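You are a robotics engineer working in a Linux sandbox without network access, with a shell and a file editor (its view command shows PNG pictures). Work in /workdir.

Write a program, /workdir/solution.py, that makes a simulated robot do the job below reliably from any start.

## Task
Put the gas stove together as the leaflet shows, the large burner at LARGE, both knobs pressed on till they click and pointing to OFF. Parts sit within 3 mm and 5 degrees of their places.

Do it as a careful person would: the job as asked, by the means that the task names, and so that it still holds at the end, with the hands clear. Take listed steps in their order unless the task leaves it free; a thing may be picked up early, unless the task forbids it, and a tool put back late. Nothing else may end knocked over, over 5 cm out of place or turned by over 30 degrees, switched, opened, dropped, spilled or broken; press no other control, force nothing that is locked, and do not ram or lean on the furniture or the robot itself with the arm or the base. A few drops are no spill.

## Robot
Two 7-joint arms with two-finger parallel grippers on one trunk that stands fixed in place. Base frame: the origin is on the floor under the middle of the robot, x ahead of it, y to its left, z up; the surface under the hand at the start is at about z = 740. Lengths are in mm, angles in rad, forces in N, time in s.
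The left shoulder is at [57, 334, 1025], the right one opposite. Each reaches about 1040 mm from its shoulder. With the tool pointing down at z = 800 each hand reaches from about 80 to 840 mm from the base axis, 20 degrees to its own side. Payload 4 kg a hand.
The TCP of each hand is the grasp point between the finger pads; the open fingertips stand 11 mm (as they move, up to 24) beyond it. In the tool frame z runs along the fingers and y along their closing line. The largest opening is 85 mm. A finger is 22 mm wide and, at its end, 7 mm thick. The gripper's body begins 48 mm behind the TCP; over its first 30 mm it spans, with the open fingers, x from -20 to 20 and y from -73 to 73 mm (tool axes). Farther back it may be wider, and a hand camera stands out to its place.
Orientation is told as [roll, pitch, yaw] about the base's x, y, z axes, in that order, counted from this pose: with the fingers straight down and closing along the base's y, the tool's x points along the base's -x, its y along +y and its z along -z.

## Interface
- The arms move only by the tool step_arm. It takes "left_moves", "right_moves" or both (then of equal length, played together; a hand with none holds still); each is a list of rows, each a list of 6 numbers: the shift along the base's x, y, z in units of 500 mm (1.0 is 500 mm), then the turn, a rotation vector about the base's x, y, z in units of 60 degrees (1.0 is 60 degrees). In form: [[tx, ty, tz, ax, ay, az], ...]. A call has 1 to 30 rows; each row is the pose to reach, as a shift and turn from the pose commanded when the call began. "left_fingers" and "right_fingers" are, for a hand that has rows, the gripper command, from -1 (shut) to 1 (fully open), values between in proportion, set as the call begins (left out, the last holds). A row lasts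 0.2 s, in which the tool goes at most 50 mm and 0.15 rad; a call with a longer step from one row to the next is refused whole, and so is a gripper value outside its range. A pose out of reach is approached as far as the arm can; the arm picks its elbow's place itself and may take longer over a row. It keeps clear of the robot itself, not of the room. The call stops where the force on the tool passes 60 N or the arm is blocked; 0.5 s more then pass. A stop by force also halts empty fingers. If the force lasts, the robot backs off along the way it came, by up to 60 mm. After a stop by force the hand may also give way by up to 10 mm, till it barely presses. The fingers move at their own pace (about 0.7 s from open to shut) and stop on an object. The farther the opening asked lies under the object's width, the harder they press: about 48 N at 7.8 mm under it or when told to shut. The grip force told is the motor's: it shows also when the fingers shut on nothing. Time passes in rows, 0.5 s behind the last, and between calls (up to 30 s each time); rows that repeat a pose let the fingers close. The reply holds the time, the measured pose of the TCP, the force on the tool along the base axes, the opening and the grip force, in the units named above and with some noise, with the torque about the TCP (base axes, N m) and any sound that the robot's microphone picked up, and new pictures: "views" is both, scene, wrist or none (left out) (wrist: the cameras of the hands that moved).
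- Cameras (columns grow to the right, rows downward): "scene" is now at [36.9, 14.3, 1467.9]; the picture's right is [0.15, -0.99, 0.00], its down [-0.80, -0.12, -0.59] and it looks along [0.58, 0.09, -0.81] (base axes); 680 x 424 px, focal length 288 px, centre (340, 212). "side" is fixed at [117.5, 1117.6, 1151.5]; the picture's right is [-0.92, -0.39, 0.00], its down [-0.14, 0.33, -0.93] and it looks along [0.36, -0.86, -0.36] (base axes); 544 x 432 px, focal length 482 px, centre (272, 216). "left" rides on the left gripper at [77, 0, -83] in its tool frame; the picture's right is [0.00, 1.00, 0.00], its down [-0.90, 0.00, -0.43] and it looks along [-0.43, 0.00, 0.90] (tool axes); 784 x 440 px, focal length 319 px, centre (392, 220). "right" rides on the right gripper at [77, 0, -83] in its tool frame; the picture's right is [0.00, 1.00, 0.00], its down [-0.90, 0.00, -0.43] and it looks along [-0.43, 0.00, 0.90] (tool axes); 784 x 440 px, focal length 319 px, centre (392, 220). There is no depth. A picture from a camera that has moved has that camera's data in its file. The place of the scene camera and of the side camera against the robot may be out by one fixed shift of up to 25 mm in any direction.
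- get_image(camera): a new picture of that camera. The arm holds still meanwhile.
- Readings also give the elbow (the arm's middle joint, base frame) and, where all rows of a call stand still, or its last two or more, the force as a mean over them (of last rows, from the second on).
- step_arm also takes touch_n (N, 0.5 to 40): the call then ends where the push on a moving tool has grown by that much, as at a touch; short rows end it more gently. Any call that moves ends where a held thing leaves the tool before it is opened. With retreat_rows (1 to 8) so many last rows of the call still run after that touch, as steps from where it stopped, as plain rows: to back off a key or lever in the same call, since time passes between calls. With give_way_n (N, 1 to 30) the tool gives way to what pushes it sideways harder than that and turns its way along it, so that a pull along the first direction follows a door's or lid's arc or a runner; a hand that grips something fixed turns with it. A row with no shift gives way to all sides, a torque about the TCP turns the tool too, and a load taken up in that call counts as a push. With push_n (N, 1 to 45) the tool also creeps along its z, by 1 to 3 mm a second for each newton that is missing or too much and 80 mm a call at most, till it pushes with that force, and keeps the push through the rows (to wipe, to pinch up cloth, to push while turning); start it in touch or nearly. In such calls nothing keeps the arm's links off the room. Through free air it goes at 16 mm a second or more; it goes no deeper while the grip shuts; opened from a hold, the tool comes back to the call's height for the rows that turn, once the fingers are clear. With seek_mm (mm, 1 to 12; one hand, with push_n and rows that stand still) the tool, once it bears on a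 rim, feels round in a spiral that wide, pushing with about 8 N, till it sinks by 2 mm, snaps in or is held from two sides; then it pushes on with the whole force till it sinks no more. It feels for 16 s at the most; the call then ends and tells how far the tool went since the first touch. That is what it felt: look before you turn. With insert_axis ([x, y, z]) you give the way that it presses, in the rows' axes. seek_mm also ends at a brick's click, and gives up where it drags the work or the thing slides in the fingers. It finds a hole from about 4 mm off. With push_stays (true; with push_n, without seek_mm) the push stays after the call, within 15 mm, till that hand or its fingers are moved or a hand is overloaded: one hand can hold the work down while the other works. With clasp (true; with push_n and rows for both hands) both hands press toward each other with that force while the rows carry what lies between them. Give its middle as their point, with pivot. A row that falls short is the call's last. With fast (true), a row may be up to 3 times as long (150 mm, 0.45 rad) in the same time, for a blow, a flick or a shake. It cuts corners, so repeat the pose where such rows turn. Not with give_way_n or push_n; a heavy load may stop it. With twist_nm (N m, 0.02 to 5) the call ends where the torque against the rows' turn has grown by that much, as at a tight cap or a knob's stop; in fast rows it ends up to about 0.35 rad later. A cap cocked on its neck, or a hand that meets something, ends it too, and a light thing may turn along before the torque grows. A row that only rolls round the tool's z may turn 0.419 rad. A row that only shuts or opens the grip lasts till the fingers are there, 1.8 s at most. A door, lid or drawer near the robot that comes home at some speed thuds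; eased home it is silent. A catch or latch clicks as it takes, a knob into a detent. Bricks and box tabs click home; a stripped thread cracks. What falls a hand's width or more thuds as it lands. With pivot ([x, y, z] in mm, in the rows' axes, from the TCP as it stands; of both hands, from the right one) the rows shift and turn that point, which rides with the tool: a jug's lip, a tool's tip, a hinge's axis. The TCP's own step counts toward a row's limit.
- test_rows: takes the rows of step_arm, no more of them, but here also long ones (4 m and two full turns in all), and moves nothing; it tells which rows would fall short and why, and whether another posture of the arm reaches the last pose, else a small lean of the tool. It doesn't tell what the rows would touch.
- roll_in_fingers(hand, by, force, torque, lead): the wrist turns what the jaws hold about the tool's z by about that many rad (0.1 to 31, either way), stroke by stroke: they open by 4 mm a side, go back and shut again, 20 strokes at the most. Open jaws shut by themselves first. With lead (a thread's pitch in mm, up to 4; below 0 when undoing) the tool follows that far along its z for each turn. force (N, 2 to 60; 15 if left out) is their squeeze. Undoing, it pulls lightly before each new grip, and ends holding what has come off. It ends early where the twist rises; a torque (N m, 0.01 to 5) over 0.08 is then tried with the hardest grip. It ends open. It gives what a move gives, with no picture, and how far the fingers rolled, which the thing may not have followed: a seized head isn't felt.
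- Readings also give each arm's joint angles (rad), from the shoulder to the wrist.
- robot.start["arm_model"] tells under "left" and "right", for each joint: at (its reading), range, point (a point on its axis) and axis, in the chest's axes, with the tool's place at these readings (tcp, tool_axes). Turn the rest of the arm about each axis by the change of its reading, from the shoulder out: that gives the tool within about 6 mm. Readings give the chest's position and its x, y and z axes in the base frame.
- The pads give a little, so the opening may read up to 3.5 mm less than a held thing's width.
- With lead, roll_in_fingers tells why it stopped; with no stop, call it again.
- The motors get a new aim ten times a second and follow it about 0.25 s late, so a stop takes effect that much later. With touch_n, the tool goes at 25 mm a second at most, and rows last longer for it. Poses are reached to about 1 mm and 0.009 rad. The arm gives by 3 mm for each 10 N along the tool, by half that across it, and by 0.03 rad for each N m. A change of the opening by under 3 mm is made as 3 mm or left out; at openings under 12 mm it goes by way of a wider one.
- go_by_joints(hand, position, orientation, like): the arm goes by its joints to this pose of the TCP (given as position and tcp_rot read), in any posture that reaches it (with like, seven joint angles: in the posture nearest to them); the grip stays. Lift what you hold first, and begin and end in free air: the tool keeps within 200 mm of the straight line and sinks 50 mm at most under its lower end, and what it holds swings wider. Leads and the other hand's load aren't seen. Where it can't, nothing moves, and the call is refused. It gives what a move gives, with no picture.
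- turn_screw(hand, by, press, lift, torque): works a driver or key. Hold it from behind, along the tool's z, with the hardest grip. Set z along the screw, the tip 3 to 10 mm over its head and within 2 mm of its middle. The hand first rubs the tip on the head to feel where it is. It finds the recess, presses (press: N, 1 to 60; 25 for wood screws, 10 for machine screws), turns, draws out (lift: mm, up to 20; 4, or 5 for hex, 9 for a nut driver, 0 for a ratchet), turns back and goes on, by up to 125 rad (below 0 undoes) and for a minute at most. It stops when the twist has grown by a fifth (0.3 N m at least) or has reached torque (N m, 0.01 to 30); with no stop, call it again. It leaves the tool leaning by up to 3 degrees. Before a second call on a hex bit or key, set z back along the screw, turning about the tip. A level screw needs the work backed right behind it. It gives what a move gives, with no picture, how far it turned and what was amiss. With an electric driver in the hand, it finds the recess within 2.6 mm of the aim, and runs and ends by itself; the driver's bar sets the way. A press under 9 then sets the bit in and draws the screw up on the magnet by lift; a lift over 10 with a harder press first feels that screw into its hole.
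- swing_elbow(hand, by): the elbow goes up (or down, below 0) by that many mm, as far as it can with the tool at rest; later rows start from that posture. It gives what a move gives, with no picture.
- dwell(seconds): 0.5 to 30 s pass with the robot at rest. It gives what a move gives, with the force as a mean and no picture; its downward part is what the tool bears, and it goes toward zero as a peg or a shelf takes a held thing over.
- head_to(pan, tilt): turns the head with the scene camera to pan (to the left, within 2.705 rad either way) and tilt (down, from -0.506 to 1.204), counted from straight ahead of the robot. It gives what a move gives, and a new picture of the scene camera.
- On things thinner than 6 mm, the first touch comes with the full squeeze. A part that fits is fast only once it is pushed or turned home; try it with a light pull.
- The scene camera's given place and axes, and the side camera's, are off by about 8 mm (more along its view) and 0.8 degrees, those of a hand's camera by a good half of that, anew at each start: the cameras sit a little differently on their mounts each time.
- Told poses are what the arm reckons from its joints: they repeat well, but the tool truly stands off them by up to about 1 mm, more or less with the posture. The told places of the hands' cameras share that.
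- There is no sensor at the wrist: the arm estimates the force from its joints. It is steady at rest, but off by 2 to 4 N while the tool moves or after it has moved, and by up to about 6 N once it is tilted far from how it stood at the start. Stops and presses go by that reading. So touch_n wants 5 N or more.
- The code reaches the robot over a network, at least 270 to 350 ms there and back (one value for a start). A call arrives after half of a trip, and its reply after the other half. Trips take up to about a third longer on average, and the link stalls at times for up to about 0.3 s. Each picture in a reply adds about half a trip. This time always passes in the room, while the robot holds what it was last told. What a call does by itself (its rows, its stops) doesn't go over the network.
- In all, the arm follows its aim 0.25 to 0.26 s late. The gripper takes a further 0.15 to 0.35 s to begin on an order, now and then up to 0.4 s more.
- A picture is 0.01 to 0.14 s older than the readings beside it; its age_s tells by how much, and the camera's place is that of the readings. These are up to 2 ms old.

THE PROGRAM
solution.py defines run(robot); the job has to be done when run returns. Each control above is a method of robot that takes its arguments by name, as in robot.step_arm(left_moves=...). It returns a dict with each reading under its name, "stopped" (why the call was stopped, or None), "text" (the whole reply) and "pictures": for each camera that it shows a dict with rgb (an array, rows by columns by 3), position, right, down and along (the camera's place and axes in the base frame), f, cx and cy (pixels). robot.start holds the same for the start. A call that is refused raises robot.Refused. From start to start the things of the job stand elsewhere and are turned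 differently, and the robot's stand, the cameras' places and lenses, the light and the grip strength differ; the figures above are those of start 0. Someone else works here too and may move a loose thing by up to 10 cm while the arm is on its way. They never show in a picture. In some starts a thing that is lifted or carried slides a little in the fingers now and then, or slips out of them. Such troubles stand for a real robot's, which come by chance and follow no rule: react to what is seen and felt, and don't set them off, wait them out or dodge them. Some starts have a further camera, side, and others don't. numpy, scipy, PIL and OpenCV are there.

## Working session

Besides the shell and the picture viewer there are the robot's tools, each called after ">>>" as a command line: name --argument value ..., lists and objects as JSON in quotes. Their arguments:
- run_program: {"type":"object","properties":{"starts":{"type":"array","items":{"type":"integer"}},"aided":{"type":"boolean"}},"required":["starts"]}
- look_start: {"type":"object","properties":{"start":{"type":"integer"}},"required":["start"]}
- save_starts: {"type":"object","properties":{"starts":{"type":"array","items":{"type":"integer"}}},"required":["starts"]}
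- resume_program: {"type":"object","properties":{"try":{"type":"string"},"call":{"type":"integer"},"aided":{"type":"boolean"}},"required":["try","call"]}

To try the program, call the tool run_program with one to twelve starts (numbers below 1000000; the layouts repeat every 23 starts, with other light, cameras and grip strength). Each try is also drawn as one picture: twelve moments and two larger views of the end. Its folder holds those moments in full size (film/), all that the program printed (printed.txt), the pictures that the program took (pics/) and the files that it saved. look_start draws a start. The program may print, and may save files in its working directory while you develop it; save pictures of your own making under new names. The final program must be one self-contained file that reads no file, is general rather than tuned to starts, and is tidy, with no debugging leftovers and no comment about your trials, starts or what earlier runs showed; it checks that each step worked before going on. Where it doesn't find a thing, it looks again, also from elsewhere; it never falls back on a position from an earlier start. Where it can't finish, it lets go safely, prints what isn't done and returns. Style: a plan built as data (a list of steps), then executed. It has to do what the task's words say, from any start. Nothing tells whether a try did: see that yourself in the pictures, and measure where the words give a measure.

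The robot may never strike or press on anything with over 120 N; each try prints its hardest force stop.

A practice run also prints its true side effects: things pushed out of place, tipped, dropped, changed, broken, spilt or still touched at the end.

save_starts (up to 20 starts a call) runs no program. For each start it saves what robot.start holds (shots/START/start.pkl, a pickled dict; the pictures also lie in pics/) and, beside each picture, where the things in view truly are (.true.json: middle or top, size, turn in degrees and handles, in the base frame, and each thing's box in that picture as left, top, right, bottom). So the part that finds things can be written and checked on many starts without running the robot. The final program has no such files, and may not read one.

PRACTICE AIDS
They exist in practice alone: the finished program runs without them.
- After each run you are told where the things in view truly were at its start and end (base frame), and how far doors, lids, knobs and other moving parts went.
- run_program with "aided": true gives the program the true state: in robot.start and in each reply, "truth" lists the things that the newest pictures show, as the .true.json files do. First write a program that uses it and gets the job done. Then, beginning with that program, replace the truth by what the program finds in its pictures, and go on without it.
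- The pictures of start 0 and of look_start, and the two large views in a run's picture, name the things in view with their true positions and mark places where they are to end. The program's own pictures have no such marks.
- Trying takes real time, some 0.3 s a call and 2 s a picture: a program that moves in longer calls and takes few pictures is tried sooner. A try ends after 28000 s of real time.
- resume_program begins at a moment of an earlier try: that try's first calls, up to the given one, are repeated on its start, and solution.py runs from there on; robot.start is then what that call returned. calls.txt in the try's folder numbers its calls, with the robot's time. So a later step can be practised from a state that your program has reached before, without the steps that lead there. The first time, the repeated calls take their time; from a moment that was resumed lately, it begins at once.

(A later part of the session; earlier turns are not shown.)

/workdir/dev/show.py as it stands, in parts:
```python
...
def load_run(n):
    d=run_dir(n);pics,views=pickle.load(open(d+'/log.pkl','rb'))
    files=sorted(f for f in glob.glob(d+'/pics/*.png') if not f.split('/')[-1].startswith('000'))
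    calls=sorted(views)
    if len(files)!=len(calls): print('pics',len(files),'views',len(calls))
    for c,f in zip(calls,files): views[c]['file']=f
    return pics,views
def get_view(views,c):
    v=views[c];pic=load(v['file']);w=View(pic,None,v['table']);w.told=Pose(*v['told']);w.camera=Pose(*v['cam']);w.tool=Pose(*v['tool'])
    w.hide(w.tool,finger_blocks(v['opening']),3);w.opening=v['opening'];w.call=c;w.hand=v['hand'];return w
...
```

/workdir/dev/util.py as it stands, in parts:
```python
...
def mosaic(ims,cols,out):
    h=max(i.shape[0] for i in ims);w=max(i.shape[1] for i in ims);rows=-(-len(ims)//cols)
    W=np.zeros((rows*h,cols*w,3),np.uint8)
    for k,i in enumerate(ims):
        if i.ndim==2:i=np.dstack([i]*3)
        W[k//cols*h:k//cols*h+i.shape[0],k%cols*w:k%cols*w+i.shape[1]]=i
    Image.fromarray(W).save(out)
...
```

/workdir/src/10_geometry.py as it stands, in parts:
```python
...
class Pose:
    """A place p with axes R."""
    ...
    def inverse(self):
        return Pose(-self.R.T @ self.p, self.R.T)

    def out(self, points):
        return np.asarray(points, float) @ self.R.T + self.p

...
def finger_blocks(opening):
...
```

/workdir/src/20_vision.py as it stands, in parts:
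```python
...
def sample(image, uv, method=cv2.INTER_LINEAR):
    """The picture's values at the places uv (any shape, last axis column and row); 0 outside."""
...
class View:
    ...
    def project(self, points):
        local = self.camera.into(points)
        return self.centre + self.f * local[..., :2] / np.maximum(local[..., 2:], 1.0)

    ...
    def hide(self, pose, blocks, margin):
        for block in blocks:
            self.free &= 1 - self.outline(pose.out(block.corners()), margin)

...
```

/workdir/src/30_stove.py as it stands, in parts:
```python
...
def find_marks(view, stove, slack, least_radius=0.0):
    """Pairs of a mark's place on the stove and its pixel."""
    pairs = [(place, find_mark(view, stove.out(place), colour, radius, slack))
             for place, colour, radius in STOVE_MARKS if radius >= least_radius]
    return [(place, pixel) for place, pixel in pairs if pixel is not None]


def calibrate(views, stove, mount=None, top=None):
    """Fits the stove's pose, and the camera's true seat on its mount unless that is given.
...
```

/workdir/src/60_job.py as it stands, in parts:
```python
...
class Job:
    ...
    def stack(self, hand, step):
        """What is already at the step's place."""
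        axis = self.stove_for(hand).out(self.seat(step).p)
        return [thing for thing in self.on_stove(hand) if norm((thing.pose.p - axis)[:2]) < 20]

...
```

```bash
cd /workdir && cat src/60_job.py
```

```text
# ---------------------------------------------------------------------------------------------
# The job
# ---------------------------------------------------------------------------------------------

STAND_OFF = 60.0        # from a grasp back to where the hand looks at the part
HOVER = 9.0             # of a carried part over what it has to pass
GOOD_FIT = 0.42
ATTEMPTS = 4


class Unfinished(Exception):
    """The job can't go on."""


@dataclass
class Transfer:
    """How a hand takes a part and where its tool will be once the part is set down."""
    hand: Hand
    grasp: Grasp
    pick: Pose
    place: Pose
    cost: float


class Job:
    def __init__(self, robot):
        self.robot = robot
        self.hands = [Hand(robot, 'left'), Hand(robot, 'right')]
        self.stove = None       # rough pose; each hand has its own exact one
        self.leaflet = None
        self.wall = np.inf
        self.sides = {}         # label: 1 for the stove's left, -1 for its right
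        self.loose = []         # parts that lie about
        self.fitted = {}        # step: its part, in the stove's frame

    # ----- what stands where

    def stove_for(self, hand):
        return hand.stove or self.stove

    def seat(self, step):
        """The part's place, in the stove's frame."""
        places = POST_AT if step.places == 'post' else SPINDLE_AT
        return Pose(places[self.sides[step.label]] + UP * step.seat)

    def on_stove(self, hand):
        fixed = ([Thing(POST, Pose(p)) for p in POST_AT.values()]
                 + [Thing(SPINDLE, Pose(p)) for p in SPINDLE_AT.values()])
        return [Thing(t.shape, self.stove_for(hand) @ t.pose) for t in fixed + list(self.fitted.values())]

    def stack(self, hand, step):
        """What is already at the step's place."""
        axis = self.stove_for(hand).out(self.seat(step).p)
        return [thing for thing in self.on_stove(hand) if norm((thing.pose.p - axis)[:2]) < 20]

    def obstacles(self, hand, without=None, away_from=None):
        stove = self.stove_for(hand)
        things = [thing for thing in self.loose if thing is not without]
        things += [thing for thing in self.on_stove(hand)
                   if away_from is None or norm((thing.pose.p - away_from)[:2]) > 20]
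        clouds = [thing.pose.out(thing.shape.cloud(5.0)) for thing in things]
        clouds += [stove.out(walls_of(STOVE_BODY, 7.0)), stove.out(walls_of(GAS_PIPE, 6.0))]
        if self.leaflet is not None:
            clouds.append(leaflet_cloud(self.leaflet))
        return Obstacles(np.vstack(clouds), stove, self.wall)

    def table_in(self, hand, view):
        stove = self.stove_for(hand)
        hidden = view.outline(stove.out(STOVE_BODY.corners()), 3) | view.outline(stove.out(GAS_PIPE.corners()), 3)
        if self.leaflet is not None:
            hidden |= view.outline(leaflet_corners(self.leaflet), 3)
        return Floor(view, stove.p[2] - STOVE_HEIGHT, 'green', view.free & (1 - hidden))

    def travel(self, hand, goal, opening=None, step=FREE):
        widest = max(hand.opening, opening or 0)
        goals = self.obstacles(hand).route(hand, hand.aim, goal, widest, hand.held)
        log('travel', hand.name, [g.p.round() for g in goals], hand.angles(goal))  #DEV
        hand.move(*goals, step=step, opening=opening)

    def rest(self, hand):
        if norm(hand.tool.p - hand.rest.p) < 5:
            return
        try:
            self.travel(hand, hand.rest)
        except Trouble:
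            self.travel(hand, backed_off(hand.aim, 60))
        log('rest', hand.name, hand.joints)  #DEV
        if np.abs(hand.joints - REST_JOINTS).max() > 0.45 or norm(hand.tool.p - hand.rest.p) > 5:
            hand.go_to_rest()
            log('rested', hand.name, hand.joints)  #DEV

    def use(self, hand):
        """Gets the other hand out of the way."""
        for other in self.hands:
            if other is not hand:
                self.rest(other)

    # ----- getting to know the place

    def prepare(self):
        for hand in self.hands:
            hand.go_to_rest()
            log('rested', hand.name, hand.joints)  #DEV
        self.find_stove()
        vote = sum(self.calibrate_hand(hand) for hand in self.hands)
        log('vote', vote)  #DEV
        if abs(vote) < 0.05:
            raise Unfinished('the labels LARGE and SMALL could not be read')
        self.sides = {'LARGE': int(np.sign(vote)), 'SMALL': -int(np.sign(vote))}
        self.find_leaflet()
        for hand in self.hands:
            self.survey(hand)

    def find_stove(self):
        for x, y, z in ((400, 110, 1060), (330, 300, 1100), (500, 20, 1100)):
            for hand in self.hands:
                hand.move(Pose(vec(x, y * hand.side, z), tool_axes(0, 0.1, 0.1 * hand.side)))
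                self.stove = locate_stove(hand.look())
                if self.stove is not None:
                    log('stove', self.stove.p, self.stove.yaw)  #DEV
                    return
                hand.move(hand.rest)
        raise Unfinished('the stove was not found')

    def calibrate_hand(self, hand):
        """Looks at the stove's marks from all round; returns what the labels read."""
        self.use(hand)
        views = []
        for x, y, distance, pitch, twist in (
                (-75, 85, 290, 0.2, 0.3), (-65, 95, 200, -0.25, 0.4), (-65, 110, 190, 0.0, 1.6),
                (-70, 100, 250, 0.35, 1.9), (-60, 95, 210, 0.0, 3.1), (-90, 60, 290, 0.1, 2.6),
                (-70, 100, 250, 0.0, 1.0), (-70, 80, 230, 0.2, 2.2), (-80, 100, 260, 0.0, 0.5)):
            point = self.stove.out(vec(x, y * hand.side, 0))
            pose = looking_at(point, distance, pitch, np.arctan2(*(point - hand.shoulder)[1::-1]) + twist * hand.side)
            if hand.strain(pose) == np.inf:
                continue
            self.travel(hand, pose)
            views.append(hand.look())
            if len(views) >= 6:
                mount, stove, error = calibrate(views, self.stove)
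                log('calib', hand.name, mount.p, np.degrees(rotvec_of(mount.R)), stove.p, np.degrees(stove.yaw), error)  #DEV
                if error < 0.45:
                    self.stove = stove
                    top = self.feel_height(hand, stove.out(vec(-75, 30 * hand.side, 0)))
                    hand.mount, hand.stove, error = calibrate(views, stove, top=top)
                    log('calib', top, hand.mount.p, hand.stove.p, error)  #DEV
                    return label_vote(views, hand.stove)
        raise Unfinished(f"the {hand.name} hand's camera could not be calibrated")

    def shut_over(self, hand, point):
        """Brings the shut fingertips over the point; gives the tool pose that has them on it."""
        obstacles, options = self.obstacles(hand), []
        for yaw in YAWS + self.stove_for(hand).yaw:
            pose = Pose(point + UP * fingertip(0), tool_axes(0, 0, yaw))
            cost = obstacles.cost(hand, [pose.shifted(UP * 20)], 0.0)
            options.append((cost + 0.3 * abs(hand.angles(pose)[2] - hand.angles(hand.aim)[2]), pose))
        pose = min(options, key=lambda option: option[0])[1]
        self.travel(hand, pose.shifted(UP * 20), opening=0.0)
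        return pose

    def feel_height(self, hand, point):
        """The height of the surface at about this point, by a light touch of the fingertips."""
        pose = self.shut_over(hand, point)
        if not hand.feel(pose.shifted(-10 * UP), 6.0, step=3.0):
            raise Trouble('the fingers did not meet the surface')
        height = hand.tool.p[2] - fingertip(0)
        hand.move(pose.shifted(UP * 20), step=15.0)
        return height

    def view_of(self, hand, point, distance, lowest=0.0):
        """Takes a picture of the point from as nearly above as the hand can; None if it can't."""
        obstacles, options = self.obstacles(hand), []
        for short in (0, 60, 120, 200):
            target = point - short * heading(np.arctan2(*(point - hand.shoulder)[1::-1]))
            for pitch in (0.3, 0.1, -0.1, -0.3):
                for twist in (0.35, 0.9, 1.6):
                    yaw = np.arctan2(*(target - hand.shoulder)[1::-1]) + twist * hand.side
                    pose = looking_at(target, distance, pitch, yaw)
                    pose = pose.at_height(max(pose.p[2], lowest))
                    options.append((hand.strain(pose) + short / 40 + (0.3 - pitch) * 2 + 0.3 * twist, pose))
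        for cost, pose in sorted(options, key=lambda option: option[0])[:12]:
            if cost < np.inf and obstacles.clearance(pose, 85.0) > 20:
                self.use(hand)
                self.travel(hand, pose, opening=85.0)
                return hand.look()
        return None

    def find_leaflet(self):
        for x, y in ((130, 40), (170, 120), (100, -60)):
            for hand in sorted(self.hands, key=lambda h: -h.side * self.stove.p[1]):
                view = self.view_of(hand, self.stove.out(vec(x, y * hand.side, -STOVE_HEIGHT)), 400, lowest=1040)
                self.leaflet = view and locate_leaflet(self.table_in(hand, view), self.stove)
                if self.leaflet is not None:
                    log('leaflet', self.leaflet.p, np.degrees(self.leaflet.yaw))  #DEV
                    return
        raise Unfinished('the leaflet was not found')

    def survey(self, hand, places=((-100, 470), (130, 480), (310, 380))):
        """Looks over the hand's side of the table."""
        depths = []
        for x, y in places:
            point = self.stove.p + vec(x, y * hand.side, -STOVE_HEIGHT)
            view = self.view_of(hand, point, 340)
            if view is not None:
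                self.take_in(hand, view, point, 420)
                depths.append(table_depth(self.table_in(hand, view)))
        if max(depths, default=0) > self.stove.p[0] + 300:
            self.wall = min(self.wall, max(depths))
        log('wall', self.wall, depths)  #DEV

    def take_in(self, hand, view, centre, half):
        """Brings the list of loose parts up to date with what the view shows round centre."""
        floor = self.table_in(hand, view)
        found = []
        for rough in find_parts(floor, SHAPES, centre, half):
            exact = refine(view, rough)
            log('  seen', rough.shape.name, exact.pose.p, round(np.degrees(exact.pose.yaw)), '%.2f %.2f' % (rough.score, exact.score))  #DEV
            if exact.score > 0.3 and rough.score + exact.score > 1.15:
                found.append(Thing(rough.shape, exact.pose, rough.score + exact.score))
        green = view.colour('green') * floor.free
        for thing in list(self.loose):
            gone = sample(green, view.project(thing.pose.out(thing.shape.cloud(5.0)))).mean() > 0.6
            rival = next((new for new in found if same_place(new, thing)), None)
            if gone or (rival and (rival.shape is thing.shape or rival.score > thing.score)):
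                self.loose.remove(thing)
            elif rival:
                found.remove(rival)
        self.loose += found

    def find(self, step):
        """The loose part for this step; looks again, also from elsewhere, if none is known."""
        seat = self.stove.out(self.seat(step).p)
        searches = [(hand, places) for places in (((-140, 400), (60, 560), (280, 520)), ((-150, 600), (150, 330), (330, 280)))
                    for hand in self.hands]
        while True:
            known = [thing for thing in self.loose if thing.shape is step.shape]
            wanted = sum(other.shape is step.shape and other not in self.fitted for other in PLAN)
            if known and (len(known) >= wanted or not searches):
                known = sorted(known, key=lambda thing: -thing.score)[:wanted]
                return max(known, key=lambda thing: (thing.pose.p - self.stove.p)[1] * np.sign(seat[1] - self.stove.p[1]))
            if not searches:
                raise Unfinished(f'no {step.shape.name} was found')
            self.survey(*searches.pop(0))

    # ----- taking a part

    def aiming_pose(self, hand, step, seated, held, opening, obstacles):
        """From where the hand's camera sees both the part in the fingers and its place."""
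        hover = seated.shifted(UP * (step.over - step.seat + HOVER))
        if step.shape in (TRAY, SUPPORT):
            return hover
        target = self.stove_for(hand).out(self.seat(step).at_height(step.over - 10).p)
        for rise in (12, 35, 55, 75):
            eye, ray = hover.out(CAMERA_AT) + UP * rise, hover.R @ vec(-0.12, 0, 1)
            pose = hover.shifted(UP * rise + target - (eye + ray * (target[2] - eye[2]) / ray[2]))
            if obstacles.clearance(pose, opening, held) > 14:
                break
        return pose

    def place_options(self, hand, step, grip, opening, obstacles):
        """Tool poses that seat a part held as grip (the tool in the part's frame), with their costs."""
        options, held = [], Thing(step.shape, grip.inverse())
        for seat in look_alikes(step.shape, self.stove_for(hand) @ self.seat(step)):
            tool = seat @ grip
            if hand.strain(tool) < np.inf:
                aiming = self.aiming_pose(hand, step, tool, held, opening, obstacles)
                cost = obstacles.cost(hand, [tool, aiming, backed_off(tool, STAND_OFF)], opening)
                options.append((cost + (aiming.p[2] - tool.p[2] - step.over + step.seat - HOVER) / 40, tool))
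        return [option for option in options if option[0] < np.inf]

    def transfers(self, part, step):
        """Ways to take the part to its seat, the best first."""
        seat, found = self.stove.out(self.seat(step).p), []
        for hand in self.hands:
            if norm((part.pose.p - hand.shoulder)[:2]) > 920:
                continue
            round_part, round_seat = self.obstacles(hand, without=part), self.obstacles(hand, part, seat)
            for grasp in sorted(grasps_of(step.shape), key=lambda g: g.cost):
                if len(found) > 20 and grasp.cost > min(t.cost for t in found) + 1.5:
                    break
                picks = []
                for pose in look_alikes(step.shape, part.pose):
                    tool = pose @ grasp.tool
                    poses = [tool, backed_off(tool, 25), backed_off(tool, STAND_OFF), tool.shifted(UP * 20)]
                    picks.append((round_part.cost(hand, poses, grasp.opening), tool))
                picks = [pick for pick in picks if pick[0] < np.inf]
                places = self.place_options(hand, step, grasp.tool, grasp.opening, round_seat) if picks else []
                for pick_cost, pick in picks if places else []:
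                    yaw = hand.angles(pick)[2]
                    cost, place = min(((cost + 0.2 * abs(hand.angles(tool)[2] - yaw), tool) for cost, tool in places),
                                      key=lambda option: option[0])
                    cost += grasp.cost + pick_cost + 0.1 * abs(yaw - hand.angles(hand.aim)[2])
                    cost += max(0.0, -hand.side * pick.p[1]) / 100
                    found.append(Transfer(hand, grasp, pick, place, cost))
        return sorted(found, key=lambda transfer: transfer.cost)

    def choose_transfer(self, part, step):
        """The best transfer that the robot says it can do."""
        transfers = self.transfers(part, step)
        for transfer in transfers[:6] + transfers[6::4][:14]:
            hand, pick = transfer.hand, transfer.pick
            self.use(hand)
            before, lifted = backed_off(pick, STAND_OFF), pick.shifted(UP * 20)
            held = Thing(step.shape, transfer.grasp.tool.inverse())
            try:
                there = self.obstacles(hand).route(hand, hand.aim, before, transfer.grasp.opening)
                obstacles, width = self.obstacles(hand, part), transfer.grasp.width
                aiming = self.aiming_pose(hand, step, transfer.place, held, width, obstacles)
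                back = obstacles.route(hand, lifted, aiming, width, held)
            except Trouble:
                log('  no route')  #DEV
                continue
            if hand.can_reach([*there, pick, lifted, *back, transfer.place]):
                log('transfer', hand.name, 'cost %.1f' % transfer.cost, pick.p, hand.angles(pick), '->', hand.angles(transfer.place))  #DEV
                return transfer
            log('  cannot reach', hand.angles(pick), hand.angles(transfer.place))  #DEV
        raise Trouble(f'no hand can take the {step.shape.name} to its place')

    def take(self, step):
        """Finds the step's part and lifts it."""
        for _ in range(4):
            part = self.find(step)
            transfer = self.choose_transfer(part, step)
            hand, grasp = transfer.hand, transfer.grasp
            self.travel(hand, backed_off(transfer.pick, STAND_OFF), opening=max(grasp.opening, 30.0))
            view = hand.look()
            seen = refine(view, part, (3, 3, 0.4, 0.001, 0.001, 0.1 if step.shape.period else 0.001))
            log('before grasp', seen.pose.p - part.pose.p, np.degrees(wrap(seen.pose.yaw - part.pose.yaw)), seen.score, pic=(view, seen))  #DEV
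            if seen.score > GOOD_FIT and abs(wrap(seen.pose.yaw - part.pose.yaw)) < 0.25:
                break
            self.loose.remove(part)
            self.take_in(hand, view, part.pose.p, 200)
            view = self.view_of(hand, part.pose.p, 300)
            if view is not None:
                self.take_in(hand, view, part.pose.p, 300)
        else:
            raise Trouble(f'the {step.shape.name} is not where it was seen')
        pick = (seen.pose @ part.pose.inverse()) @ transfer.pick
        part.pose = seen.pose
        hand.move(backed_off(pick, step.shape.height + 6 if step.shape is not SUPPORT else 30), step=20.0, opening=grasp.opening)
        if hand.feel(pick, 10.0) and (hand.tool.p - pick.p)[2] > 2.0:
            hand.move(backed_off(hand.aim, STAND_OFF), step=20.0)
            raise Trouble(f'the fingers met something on their way to the {step.shape.name}')
        hand.grip(0.0)
        log('grip', hand.opening, hand.squeeze, hand.tool.p - pick.p, hand.force)  #DEV
        if not -3.5 < hand.opening - grasp.width < 3.0 or hand.opening < 1.0:
            hand.grip(max(grasp.opening, 13.0))
            hand.move(backed_off(hand.aim, STAND_OFF), step=20.0)
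            raise Trouble(f'the fingers did not close on the {step.shape.name}')
        self.loose.remove(part)
        hand.held, hand.grasp = Thing(step.shape, grasp.tool.inverse()), grasp
        hand.move(pick.shifted(UP * 20), step=10.0)
        return transfer

    # ----- setting it in

    def see_held(self, hand, view):
        """Measures how the part lies in the fingers now."""
        held, tool = hand.held, view.tool
        expected = Thing(held.shape, tool @ held.pose)
        large = held.shape in (TRAY, SUPPORT)
        loose = (3, 3, 3, 0.06, 0.1, 0.06) if large else (3, 1.5, 3, 0.01, 0.15, 0.2 if held.shape is KNOB else 0.01)
        firm = (3, 1.5, 1.5, 0.002, 0.002, 0.1 if held.shape is KNOB else 0.002)
        pivot, fits = tool.out(UP * (fingertip(hand.opening) - 6)), []

        def fit(angle, reach, spread):
            R = turn(tool.R[:, 1] * angle)
            thing = Thing(held.shape, Pose(pivot + R @ (expected.pose.p - pivot), R @ expected.pose.R))
            shifts = np.stack(np.meshgrid(*(np.arange(-r, r + 0.1, 0.7) for r in reach)), -1).reshape(-1, 3) @ tool.R.T
            thing.pose = thing.pose.shifted(best_shift(view, thing, shifts)[0])
            frame = np.eye(3) if spread is firm else tool.R
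            return fit_edges([view], thing, (2, 2, *spread[2:]) if spread is firm else spread, frame=frame)

        near = (17.5, 2.8, 3.5) if held.shape is TRAY else (2.8, 1.4, 2.8)
        level, free = fit(0, near, firm), fit(0, near, loose)
        swung = norm(rotvec_of(free.pose.R @ expected.pose.R.T)[:2])
        best = free if large or (swung > 0.035 and free.score > level.score + 0.03) else level
        log('held', 'level', tool.into(level.pose.p) - held.pose.p, '%.2f' % level.score, 'free', tool.into(free.pose.p) - held.pose.p, np.degrees(rotvec_of(free.pose.R @ expected.pose.R.T) @ tool.R), '%.2f' % free.score, pic=(view, best))  #DEV
        if best.score < 0.6:
            wide = max((fit(angle, (max(near[0], 9.8), 0.7, 9.8), loose) for angle in np.arange(-7, 8) * 0.09), key=lambda thing: thing.score)
            log('held wide', tool.into(wide.pose.p) - held.pose.p, np.degrees(rotvec_of(wide.pose.R @ expected.pose.R.T) @ tool.R), '%.2f' % wide.score, pic=(view, wide))  #DEV
            best = wide if wide.score > best.score + 0.08 else best
        if best.score < 0.3:
            raise Trouble(f'the {held.shape.name} does not show in the fingers')
        hand.held = Thing(held.shape, tool.inverse() @ best.pose)
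        return best

    def see_seat(self, hand, step, view, held):
        """Where the part has to go, from what it fits round; as calibrated, where that does not show."""
        seat, stack = hand.stove @ self.seat(step), self.stack(hand, step)
        middles = []
        for guide in (thing for thing in stack if thing.shape in step.guides):
            others = [thing for thing in stack if thing is not guide] + [held]
            seen = refine(view, guide, (1.0, 1.0, 0.05, 0.001, 0.001, 0.001), others, search=1.5)
            log('guide', guide.shape.name, seen.pose.p - guide.pose.p, seen.pose.p - seat.p, '%.2f' % seen.score, pic=(view, seen, others))  #DEV
            middles.append((seen if seen.score > GOOD_FIT else guide).pose.p)
        return Pose(vec(*np.mean(middles, axis=0)[:2], seat.p[2]), seat.R)

    def line_up(self, hand, step):
        """Looks at the held part and its place; gives the tool pose that seats it."""
        view = hand.look()
        held = self.see_held(hand, view)
        seat = self.see_seat(hand, step, view, held)
        R = turn_between(held.pose.R[:, 2], UP)
        if step.shape.period:
            R = turn(UP * wrap(seat.yaw - Pose(seat.p, R @ held.pose.R).yaw, step.shape.period)) @ R
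        return Pose(seat.p, R @ held.pose.R) @ hand.held.pose.inverse()

    def aim(self, hand, step, place, pace):
        pose = self.aiming_pose(hand, step, place, hand.held, hand.opening, self.obstacles(hand))
        self.travel(hand, pose, step=pace)

    def set_in(self, hand, step, place):
        self.aim(hand, step, place, CARRY)
        for attempt in range(4):
            for _ in range(3):
                place = self.line_up(hand, step)
                if norm(rotvec_of(place.R @ hand.tool.R.T)) < 0.04:
                    break
                self.aim(hand, step, place, 15.0)
            hover = place.shifted(UP * (step.over - step.seat + HOVER))
            hand.move(hover.at_height(max(hover.p[2], hand.aim.p[2])), hover, step=15.0)
            hand.feel(place.shifted(-2.0 * UP), 9.0, step=3.0)
            gap = (hand.tool.p - place.p)[2]
            log('down', hand.tool.p - place.p, hand.force, hand.opening)  #DEV
            if gap < (7.0 if step.press else 2.2):
                return
            hand.move(hover, step=10.0)
            self.aim(hand, step, place, 15.0)
        raise Trouble(f'{step} does not go into its seat')

    def let_go(self, hand):
        hand.held = None
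        hand.grip(max(hand.grasp.opening - 4, 13.0))
        hand.move(backed_off(hand.aim, STAND_OFF), step=15.0)

    def check(self, hand, step):
        view, seat = hand.look(), hand.stove @ self.seat(step)
        seen = refine(view, Thing(step.shape, seat), (2, 2, 2, 0.04, 0.04, 0.1), self.stack(hand, step), search=2.5)
        firm = refine(view, Thing(step.shape, seat), ON_A_SURFACE, self.stack(hand, step), search=2.5)
        log('check', seen.pose.p - seat.p, np.degrees(rotvec_of(seen.pose.R @ seat.R.T)), '%.2f' % seen.score, 'firm', firm.pose.p - seat.p, '%.2f' % firm.score, pic=(view, firm, self.stack(hand, step)))  #DEV
        self.fitted[step] = Thing(step.shape, hand.stove.inverse() @ firm.pose)

    def press_home(self, hand, step):
        """Presses on the part with the shut fingertips till it clicks."""
        pose = self.shut_over(hand, hand.stove.out(self.seat(step).p + UP * step.shape.height))
        hand.move(pose.shifted(UP * 7), step=10.0)
        for force in (25.0, 40.0):
            if not hand.clicked:
                hand.feel(pose.shifted(-30 * UP), force, step=1.5)
                log('pressed', force, hand.tool.p - pose.p, hand.force, hand.clicked)  #DEV
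        hand.move(pose.shifted(UP * 20), step=10.0)
        self.travel(hand, pose.shifted(UP * 50), opening=50.0)
        if not hand.clicked:
            raise Unfinished(f'{step} did not click')

    def do(self, step):
        for _ in range(ATTEMPTS):
            try:
                log('=====', step)  #DEV
                transfer = self.take(step)
                transfer.hand.clicked = False
                self.set_in(transfer.hand, step, transfer.place)
                self.let_go(transfer.hand)
                self.check(transfer.hand, step)
                if step.press:
                    self.press_home(transfer.hand, step)
                    self.check(transfer.hand, step)
                return
            except Trouble as trouble:
                print(f'Fitting {step}: {str(trouble)[:70]}.')
                log('TROUBLE', trouble)  #DEV
                for hand in self.hands:
                    if hand.held and isinstance(trouble, Slipped):
                        place, hand.held = (hand.tool @ hand.held.pose).p, None
                        hand.move(hand.aim.shifted(UP * 70), step=20.0)
                        log('slipped at', place)  #DEV
                        view = hand.look()  #DEV
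                        view = self.view_of(hand, vec(*place[:2], TABLE_Z), 300)
                        self.take_in(hand, view, place, 300)
                if any(hand.held for hand in self.hands):  #DEV
                    raise Unfinished('dev stop')  #DEV
        raise Unfinished(f'{step} failed {ATTEMPTS} times')


def run(robot):
    robot = Spy(robot)  #DEV
    job = Job(robot)
    try:
        job.prepare()
        for step in PLAN:
            job.do(step)
        for hand in job.hands:
            job.rest(hand)
    except (Unfinished, Trouble, robot.Refused) as reason:
        print(f'Stopped: {reason}.')
    finally:  #DEV
        dump()  #DEV
    left_over = [str(step) for step in PLAN if step not in job.fitted]
    print('Not done: ' + ', '.join(left_over) + '.' if left_over else 'The stove is put together.')
```

```bash
cd /workdir && cat dev/spy.py dev/show.py dev/lib.py dev/stats.py dev/t_plan.py dev/sub.py; ls runs; ls runs/012_start4 runs/012_start4/pics | head -40
```

```text
# ---- development aids
import pickle, sys, time
np.set_printoptions(precision=2, suppress=True, linewidth=200)
_LINES, _PICS, _STATE = [], [], {'calls': 0, 'clock': 0.0, 'pics': 0}


def log(*items, pic=None):
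    text = ' '.join('%.2f' % i if isinstance(i, float) else str(i) for i in items).replace('array', '')
    _LINES.append('[%d %.0fs] %s' % (_STATE['calls'], _STATE['clock'], text))
    if pic is not None:
        view, thing = pic[:2]
        pack = lambda t: (t.shape.name, t.pose.p, t.pose.R, t.score)
        _PICS.append(dict(tag=items[0], call=view.call, cam=(view.camera.p, view.camera.R), tool=(view.tool.p, view.tool.R),
                          opening=view.opening, thing=pack(thing), others=[pack(t) for t in (pic[2] if len(pic) > 2 else [])]))


def dump():
    open('log.txt', 'w').write('\n'.join(_LINES) + '\n')
    pickle.dump((_PICS, _VIEWS), open('log.pkl', 'wb'))


_VIEWS = {}
_look = Hand.look


def _spied_look(self):
    view = _look(self)
    view.call, view.opening = _STATE['calls'], self.opening
    _VIEWS[view.call] = dict(hand=self.name, told=(view.told.p, view.told.R), cam=(view.camera.p, view.camera.R),
                             tool=(view.tool.p, view.tool.R), opening=self.opening, table=view.table,
                             stove=self.stove and (self.stove.p, self.stove.R))
    return view


Hand.look = _spied_look


class Spy:
    def __init__(self, robot):
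        self._robot, self.start, self.Refused = robot, robot.start, robot.Refused

    def __getattr__(self, name):
        method = getattr(self._robot, name)

        def call(**kw):
            _STATE['calls'] += 1
            try:
                reply = method(**kw)
            except self.Refused as e:
                log('REFUSED', name, e)
                raise
            _STATE['clock'] = reply.get('clock', _STATE['clock'])
            odd = [l for l in reply['text'].split('\n') if not l.startswith(('left_', 'right_', 'chest', 'head', 'clock', 'left joints', 'right joints'))]
            if odd and name != 'get_image' and not (name == 'test_rows' and 'fall short' not in reply['text']):
                log('   >', name, ' | '.join(odd).replace("the force on the tool changed by as much as was asked; the commanded pose now lies on the row's line, as far along as the tool got", 'touch')[:260])
            return reply
        return call
import sys; sys.path.insert(0,'/workdir/dev')
from lib import *
BY={s.name:s for s in SHAPES+[POST,SPINDLE]}
def run_dir(n):
    a,_,b=str(n).partition('.');return sorted(glob.glob('/workdir/runs/%03d_%s'%(int(a),'*start'+b if b else '*')))[0]
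def load_run(n):
    d=run_dir(n);pics,views=pickle.load(open(d+'/log.pkl','rb'))
    files=sorted(f for f in glob.glob(d+'/pics/*.png') if not f.split('/')[-1].startswith('000'))
    calls=sorted(views)
    if len(files)!=len(calls): print('pics',len(files),'views',len(calls))
    for c,f in zip(calls,files): views[c]['file']=f
    return pics,views
def get_view(views,c):
    v=views[c];pic=load(v['file']);w=View(pic,None,v['table']);w.told=Pose(*v['told']);w.camera=Pose(*v['cam']);w.tool=Pose(*v['tool'])
    w.hide(w.tool,finger_blocks(v['opening']),3);w.opening=v['opening'];w.call=c;w.hand=v['hand'];return w
def unpack(t): return Thing(BY[t[0]],Pose(t[1],t[2]),t[3])
if __name__=='__main__':
    pics,views=load_run(sys.argv[1]);lo,hi=int(sys.argv[2]),int(sys.argv[3]);tags=sys.argv[4].split(',') if len(sys.argv)>4 else None
    ims=[]
    for p in pics:
        if lo<=p['call']<=hi and (not tags or p['tag'] in tags):
            o=overlay(get_view(views,p['call']),[unpack(p['thing'])],others=[unpack(t) for t in p['others']])
            cv2.putText(o,'%d %s'%(p['call'],p['tag']),(4,372),0,.5,(255,255,0),1);ims.append(o)
    mosaic(ims[:12],min(4,len(ims)),'/workdir/pics/m.png');print(len(ims))
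import glob,sys,pickle,json,time
sys.path.append('/workdir')
exec(compile(''.join(open(f).read() for f in sorted(glob.glob('/workdir/src/*.py'))),'src','exec'))
from util import mosaic,gam,load
np.set_printoptions(precision=2,suppress=True,linewidth=200)
def overlay(view,things,k=4,half=None,others=()):
    t=things[0];uv=view.project(t.pose.out(t.shape.edges[:,:3]));c=(uv.min(0)+uv.max(0))/2
    h=half or (uv.max(0)-uv.min(0)).max()/2+8;k=380/(2*h)
    M=np.array([[-k,0,190+k*c[0]],[0,-k,190+k*c[1]]]);o=cv2.warpAffine(gam(view.rgb,.6),M,(380,380),flags=cv2.INTER_CUBIC)
    for t in things:
        p,n=visible_edges(view,t,others)
        for q in view.project(t.pose.out(p))@M[:,:2].T+M[:,2]: cv2.circle(o,(int(round(q[0])),int(round(q[1]))),1,(0,80,255),-1)
    cv2.putText(o,'%s %.2f'%(things[0].shape.name,things[0].score),(4,14),0,.45,(255,0,255),1);return o
import re,sys,glob,collections,numpy as np
np.set_printoptions(precision=1,suppress=True,linewidth=200)
D=collections.defaultdict(list)
for d in [f for a in sys.argv[1:] for f in sorted(glob.glob('/workdir/runs/%s*/log.txt'%a))]:
    step=None
    for l in open(d):
        l=l.split('] ',1)[1]
        if l.startswith('====='): step=re.sub(r'large |small | at .*|the ','',l[6:].strip());continue
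        m=re.match(r'(before grasp|grip|held level|held wide|down|check|pressed|guide)',l)
        if m: D[m[1],step].append([float(x) for x in re.findall(r'-?\d+\.\d*',l)])
for tag in ('before grasp','grip','held level','guide','down','check','pressed'):
    for (t,s),v in D.items():
        if t==tag:
            v=np.array(v);print('%-12s %-13s %3d'%(t,s,len(v)),' '.join('%.1f:%.1f'%(a,b) if abs(b-a)>.6 or abs(b)>1 else '%.2f:%.2f'%(a,b) for a,b in zip(v.min(0),v.max(0))))
from lib import *
from truth import start
import builtins
LOG=[]
def log(*a,**k): LOG.append(a)
import lib; lib.log=log
L=pickle.load(open('/workdir/dev/layouts.pkl','rb'));BY={s.name:s for s in SHAPES}
class Fake:
    Refused=ValueError
    def __init__(s,n): s.start=start(n)
    def test_rows(s,**k): return {'text':''}
def jump(self,*goals,**k): self.aim=self.tool=goals[-1]
Hand.move=jump;Hand.go_to_rest=lambda self:jump(self,self.rest)
def make(n):
    job=Job(Fake(n));l=L[n];job.stove=flat_pose(*l['stove']);job.leaflet=flat_pose(*l['leaflet']);job.wall=job.stove.p[0]+460
    job.sides={'LARGE':1,'SMALL':-1};job.loose=[Thing(BY[a],flat_pose(p,y)) for a,p,y in l['parts']]
    for h in job.hands: h.go_to_rest()
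    return job
def shake(job,part,rng):
    for _ in range(200):
        p=part.pose.p+heading(rng.uniform(0,7))*rng.uniform(40,100);r=part.shape.radius
        q=job.stove.into(p);f=job.leaflet.into(p)
        if all(norm((p-t.pose.p)[:2])>r+t.shape.radius+3 for t in job.loose if t is not part) and STOVE_BODY.distance(q*[1,1,0]-30*UP)>r+3 and GAS_PIPE.distance(q*[1,1,0]-40*UP)>r+3 and Block((0,-210,-50),(170,210,50)).distance(f)>r+3 and job.stove.p[0]-245+r<p[0]<job.wall-r and abs(p[1]-job.stove.p[1])<740:
            part.pose=Pose(p,part.pose.R);return
if __name__=='__main__':
    seed=int(sys.argv[2]) if len(sys.argv)>2 else 0
    for n in eval(sys.argv[1]):
        job=make(n);o=[];t0=time.time();rng=np.random.default_rng(seed*100+n)
        for i,step in enumerate(PLAN):
            part=job.find(step)
            if seed: shake(job,part,rng)
            try:
                t=job.choose_transfer(part,step);o.append('%s%.0f'%(t.hand.name[0],t.cost));t.hand.move(backed_off(t.place,60))
            except Trouble as e:
                o.append('[%s %s lf%s st%s]'%(part.shape.name,part.pose.p[:2].round(),job.leaflet.into(part.pose.p)[:2].round(),job.stove.into(part.pose.p)[:2].round()))
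            job.loose.remove(part);job.fitted[step]=Thing(step.shape,job.seat(step))
        print(n,' '.join(o),'%.0fs'%(time.time()-t0),flush=True)
def sub(p,*pairs):
    p='/workdir/'+p;s=open(p).read()
    for a,b in pairs:
        assert s.count(a)==1,(p,a,s.count(a))
        s=s.replace(a,b)
    open(p,'w').write(s)
003_start0
004_start0
005_start0
006_start0
007_start0
008_start0
009_start0
009_start1
009_start2
010_start0
010_start1
010_start2
011_start2
012_start0
012_start3
012_start4
012_start5
012_start6
012_start7
runs/012_start4:
calls.txt
film
film.png
log.pkl
log.txt
pics
printed.txt
solution.py

runs/012_start4/pics:
000_left.json
000_left.png
000_right.json
000_right.png
000_scene.json
000_scene.png
000_side.json
000_side.png
006_left.json
006_left.png
009_left.json
009_left.png
011_left.json
011_left.png
014_left.json
014_left.png
016_left.json
016_left.png
019_left.json
019_left.png
021_left.json
021_left.png
029_right.json
029_right.png
032_right.json
032_right.png
034_right.json
034_right.png
037_right.json
```

View /workdir/runs/012_start4/film.png

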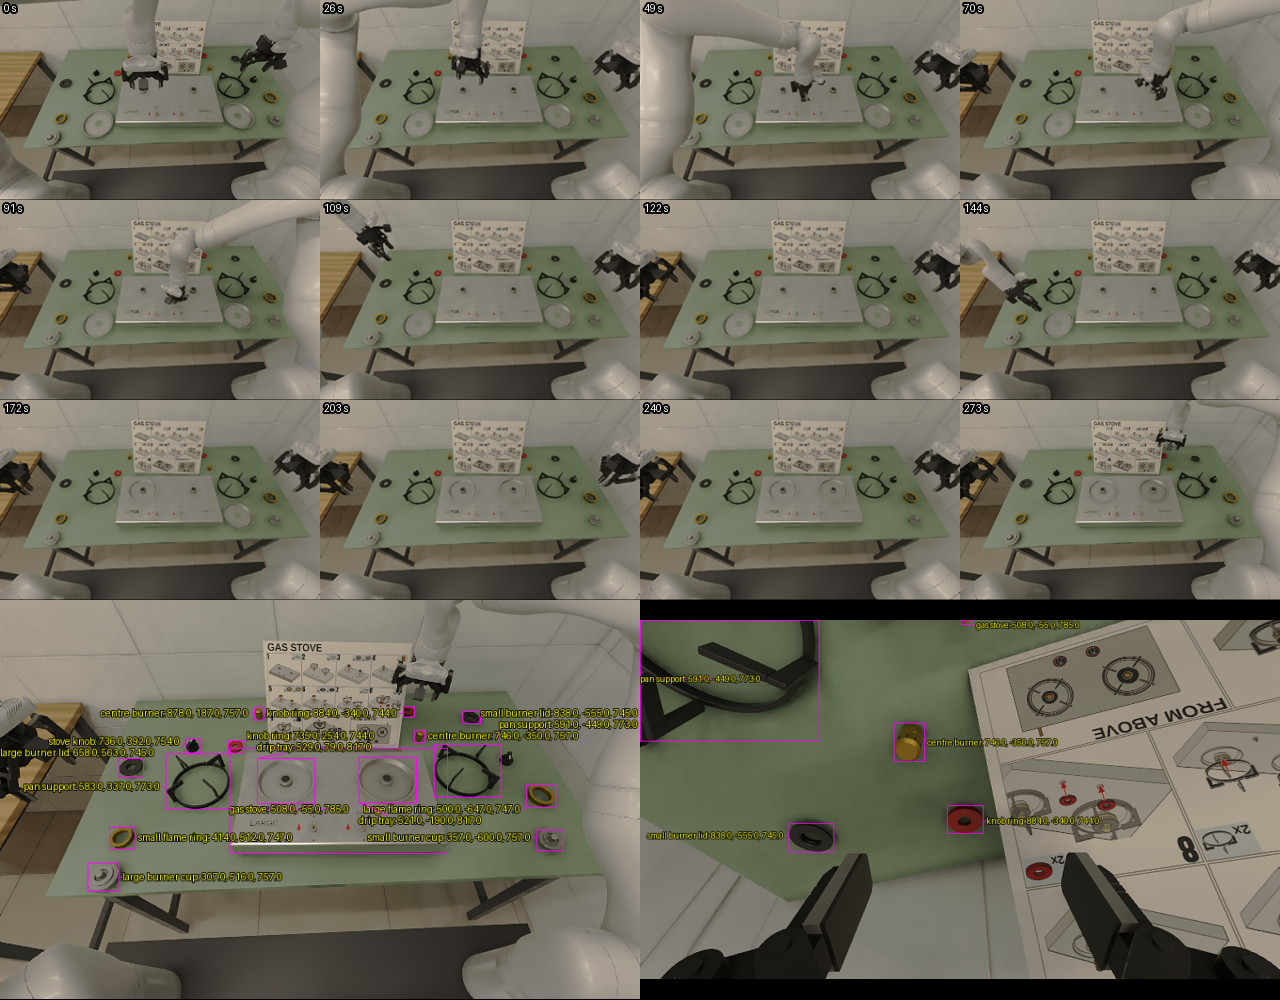

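```bash
cd /workdir && cat dev/util.py truth.py; sed -n 1,60p runs/012_start5/log.txt | cut -c1-200
```

```text
import json,numpy as np,cv2
from PIL import Image
def load(f):
    c=json.load(open(f[:-4]+'.json'));c={k:np.array(v) if isinstance(v,list) else v for k,v in c.items()}
    c['rgb']=np.array(Image.open(f).convert('RGB'));return c
def ray(c,u,v): 
    d=c['along']+c['right']*(u-c['cx'])/c['f']+c['down']*(v-c['cy'])/c['f'];return d/np.linalg.norm(d)
def proj(c,P):
    d=np.asarray(P,float)-c['position'];z=d@c['along']
    return np.stack([c['cx']+c['f']*(d@c['right'])/z,c['cy']+c['f']*(d@c['down'])/z],-1)
def tri(obs):
    A=np.zeros((3,3));b=np.zeros(3)
    for c,u,v in obs:
        d=ray(c,u,v);M=np.eye(3)-np.outer(d,d);A+=M;b+=M@c['position']
    return np.linalg.solve(A,b)
def mosaic(ims,cols,out):
    h=max(i.shape[0] for i in ims);w=max(i.shape[1] for i in ims);rows=-(-len(ims)//cols)
    W=np.zeros((rows*h,cols*w,3),np.uint8)
    for k,i in enumerate(ims):
        if i.ndim==2:i=np.dstack([i]*3)
        W[k//cols*h:k//cols*h+i.shape[0],k%cols*w:k%cols*w+i.shape[1]]=i
    Image.fromarray(W).save(out)
def gam(i,g=.7): return (255*(i/255.)**g).astype(np.uint8)
def ortho(c,z,x0,x1,y0,y1,res):
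    X,Y=np.meshgrid(np.arange(x1,x0,-res),np.arange(y1,y0,-res),indexing='ij')
    uv=proj(c,np.stack([X,Y,np.full_like(X,z)],-1).astype(float)).astype(np.float32)
    return cv2.remap(c['rgb'],uv[...,0]-.5,uv[...,1]-.5,cv2.INTER_LINEAR)
import json,glob,pickle
def things(s):
    out=[]
    for f in sorted(glob.glob(f'/workdir/shots/{s}/pics/*.true.json')):
        d=json.load(open(f))
        for t in d['things']:
            if not any(o['name']==t['name'] and o['centre']==t['centre'] for o in out): out.append(t)
    return out
def start(s): return pickle.load(open(f'/workdir/shots/{s}/start.pkl','rb'))
[1 4s] rested left [-1.07  0.28 -0.79  1.71  0.21  1.24  2.17]
[2 6s] rested right [-1.07  0.28 -0.8   1.71  0.21  1.24  2.16]
[4 10s] stove [512.4  15.  810. ] 0.00
[4 10s] travel left [([426., 103., 995.])] [ 0.    0.2  -0.26]
[6 14s] travel left [([415., 114., 902.])] [ 0.   -0.25 -0.13]
[8 17s] travel left [([445., 121., 898.])] [0.  0.  1.1]
[10 22s] travel left [([446., 135., 954.])] [0.   0.35 1.38]
[12 25s] travel left [([464., 103., 916.])] [0.   0.   2.58]
[14 30s] travel left [([434.,  48., 992.])] [-0.    0.1   1.98]
[16 33s] calib left [-2.39  1.22  2.54] [0.52 0.23 0.13] [510.88  14.23 812.44] 0.08 0.29
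[16 33s] travel left [([436.,  44., 857.])] [0.  0.  2.1]
[18 39s]    > step_arm stopped in row 10 (left hand): touch
[19 40s] calib 809.03 [-2.42 -2.08  5.2 ] [511.    13.95 809.07] 0.51
[19 40s] travel left [([ 400.,  490., 1020.])] [0.  0.  1.2]
[20 44s] rest left [-0.91  0.24 -0.56  1.71  0.13  1.22  2.25]
[20 44s] travel right [([425., -74., 997.])] [-0.    0.2   0.31]
[22 49s] travel right [([414., -87., 905.])] [ 0.   -0.25  0.18]
[24 52s] travel right [([444., -92., 901.])] [ 0.    0.   -1.05]
[26 57s] travel right [([ 446., -105.,  957.])] [ 0.    0.35 -1.33]
[28 60s] travel right [([462., -73., 919.])] [ 0.    0.   -2.53]
[30 65s] travel right [([432., -18., 995.])] [ 0.    0.1  -1.93]
[32 69s] calib right [ 1.41 -1.8   1.68] [ 0.1   0.28 -0.32] [511.71  14.37 810.31] 0.13 0.11
[32 69s] travel right [([437., -16., 854.])] [ 0.    0.   -1.83]
[34 74s]    > step_arm stopped in row 10 (right hand): touch
[35 75s] calib 809.73 [ 1.42 -2.31  2.13] [511.75  14.39 809.74] 0.13
[35 75s] vote 5.95
[35 75s] travel right [([ 400., -490., 1020.])] [ 0.   0.  -1.2]
[36 79s] rest right [-0.85  0.24 -0.5   1.71  0.12  1.23  2.26]
[36 79s] travel left [([ 575.,   61., 1040.])] [ 0.   0.1 -0.1]
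[38 84s] leaflet [707.71  54.82 739.07] -4.01
[38 84s] travel left [([411., 484., 975.])] [-0.    0.3   0.75]
[40 88s]   seen drip tray [338.65 402.95 739.11] -1 0.99 0.98
[40 88s]   seen knob ring [397.77 574.22 739.07] 0 0.94 0.91
[40 88s]   seen small flame ring [261.9  555.78 739.07] 0 0.90 0.96
[40 88s]   seen pan support [575.36 377.64 739.1 ] 5 0.87 0.81
[40 88s]   seen large burner lid [601.49 563.58 739.07] 0 0.87 0.88
[40 88s]   seen large burner cup [478.63 626.99 739.07] 0 0.85 0.83
[40 88s] travel left [([642., 494., 975.])] [0.   0.3  1.87]
[42 94s]   seen centre burner [754.31 360.72 739.07] 0 0.89 0.96
[42 94s]   seen knob [771.59 505.6  739.07] -117 0.89 0.82
[42 94s]   seen large burner lid [600.7  563.59 739.08] 0 0.88 0.76
[42 94s]   seen drip tray [337.42 403.89 739.11] -1 0.84 0.80
[42 94s]   seen pan support [573.48 378.72 739.08] 5 0.81 0.84
[42 94s]   seen large burner cup [478.38 627.66 739.07] 0 0.79 0.75
[42 94s] travel left [([738., 356., 956.])] [ 0.   -0.1   0.43]
[44 100s]   seen centre burner [753.63 360.8  739.07] 0 0.89 0.94
[44 100s]   seen knob [770.74 504.86 739.07] -116 0.88 0.79
[44 100s]   seen large burner lid [600.82 562.19 739.06] 0 0.82 0.69
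[44 100s] wall 934.20 [571.5983997211986, 934.1975229225534, 933.372029729298]
[44 100s] travel left [([ 400.,  490., 1020.])] [0.  0.  1.2]
[45 104s] rest left [-0.78  0.22 -0.41  1.72  0.09  1.22  2.29]
[45 104s] travel right [([ 411., -455.,  975.])] [ 0.    0.3  -0.68]
[47 108s]   seen drip tray [ 342.23 -449.52  739.77] -1 0.97 0.98
[47 108s]   seen large flame ring [ 470.75 -594.65  739.74] 0 0.94 0.98
[47 108s]   seen centre burner [ 587.27 -291.64  739.74] 0 0.92 0.94
[47 108s]   seen pan support [ 526.36 -412.12  739.75] 2 0.91 0.95
[47 108s]   seen small burner cup [ 328.43 -598.02  739.75] 0 0.87 0.90
[47 108s]   seen knob [ 599.38 -462.9   739.74] 179 0.59 0.38
[47 108s] travel right [([ 642., -465.,  975.])] [ 0.    0.3  -1.82]
[49 112s]   seen knob ring [ 752.44 -380.62  739.74] 0 0.96 0.91
```

```bash
cd /workdir && cat > /tmp/o.py <<'E'
import sys; sys.path.insert(0,'/workdir/dev')
from show import *
pics,views=load_run('12.5')
calls=sorted(views)[:16];print(calls)
st=Pose(*[v['stove'] for c,v in sorted(views.items()) if v['stove'] and v['hand']=='right'][0])
c=[c for c in calls if views[c]['hand']=='right'][0]
late=[v for c2,v in sorted(views.items()) if v['stove'] and v['hand']=='right'][0]
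mount=Pose(*late['told']).inverse()@Pose(*late['cam'])
v=get_view(views,c);v.camera=v.told@mount
X,Y=np.meshgrid(np.arange(160,-220,-.6),np.arange(300,-300,-.6),indexing='ij')
o=gam(sample(v.rgb,v.project(st.out(np.stack([X,Y,0*X],-1)))))
for x in range(-200,151,50): cv2.putText(o,str(x),(0,int((160-x)/.6)),0,.4,(255,0,0),1)
for y in range(-250,251,50): cv2.putText(o,'|'+str(y),(int((300-y)/.6),620),0,.4,(255,0,0),1)
mosaic([o],1,'pics/o.png')
# calibration residuals, left hand
vs=[get_view(views,c) for c in calls if views[c]['hand']=='left'][1:7]
for w in vs: w.hide(w.tool,finger_blocks(w.opening),14)
m,s,e=calibrate(vs,st,top=809.03);print(m.p,e)
for w in vs: print([(tuple(p[:2].astype(int).tolist()),(w.project(s.out(p))-px).round(1).tolist()) for p,px in find_marks(w,s,2.5)])
E
python3 /tmp/o.py
```

```text
[4, 6, 8, 10, 12, 14, 16, 22, 24, 26, 28, 30, 32, 38, 40, 42]
[-2.42 -2.09  5.21] 0.5074462031841414
[((0, 135), [-0.1, 0.1]), ((-107, 60), [0.2, 0.4]), ((-138, 96), [0.4, 0.7]), ((-172, 60), [0.5, 0.9]), ((-107, -60), [0.8, 0.1]), ((-138, -24), [0.7, 0.5]), ((-172, -60), [1.0, 0.7])]
[((0, 135), [-0.9, -0.3]), ((-107, 60), [-0.7, -0.4]), ((-138, 96), [-0.5, -0.2]), ((-172, 60), [-0.6, -0.5]), ((-107, -60), [-1.1, -0.9]), ((-138, -24), [-1.0, -0.8])]
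[((0, 135), [-0.0, 0.3]), ((-107, 60), [0.3, 0.6]), ((-138, 96), [0.0, 0.7]), ((-172, 60), [-0.0, 1.2])]
[((0, 135), [1.2, 0.3]), ((-107, 60), [0.5, 0.8]), ((-138, 96), [0.1, 0.8]), ((-172, 60), [-0.1, 1.0]), ((-138, -24), [0.5, 1.2])]
[((0, 135), [0.3, 0.3]), ((-107, 60), [0.3, -0.3]), ((-138, 96), [0.1, -0.7]), ((-107, -60), [0.6, 0.0]), ((-138, -24), [0.1, -0.2]), ((-172, -60), [-0.5, -0.6])]
[((-107, 60), [-0.1, -0.6]), ((-138, 96), [-0.5, -0.9]), ((-172, 60), [-0.5, -0.9]), ((-107, -60), [0.2, -0.6]), ((-138, -24), [-0.2, -0.6]), ((-172, -60), [-0.4, -0.7])]
```

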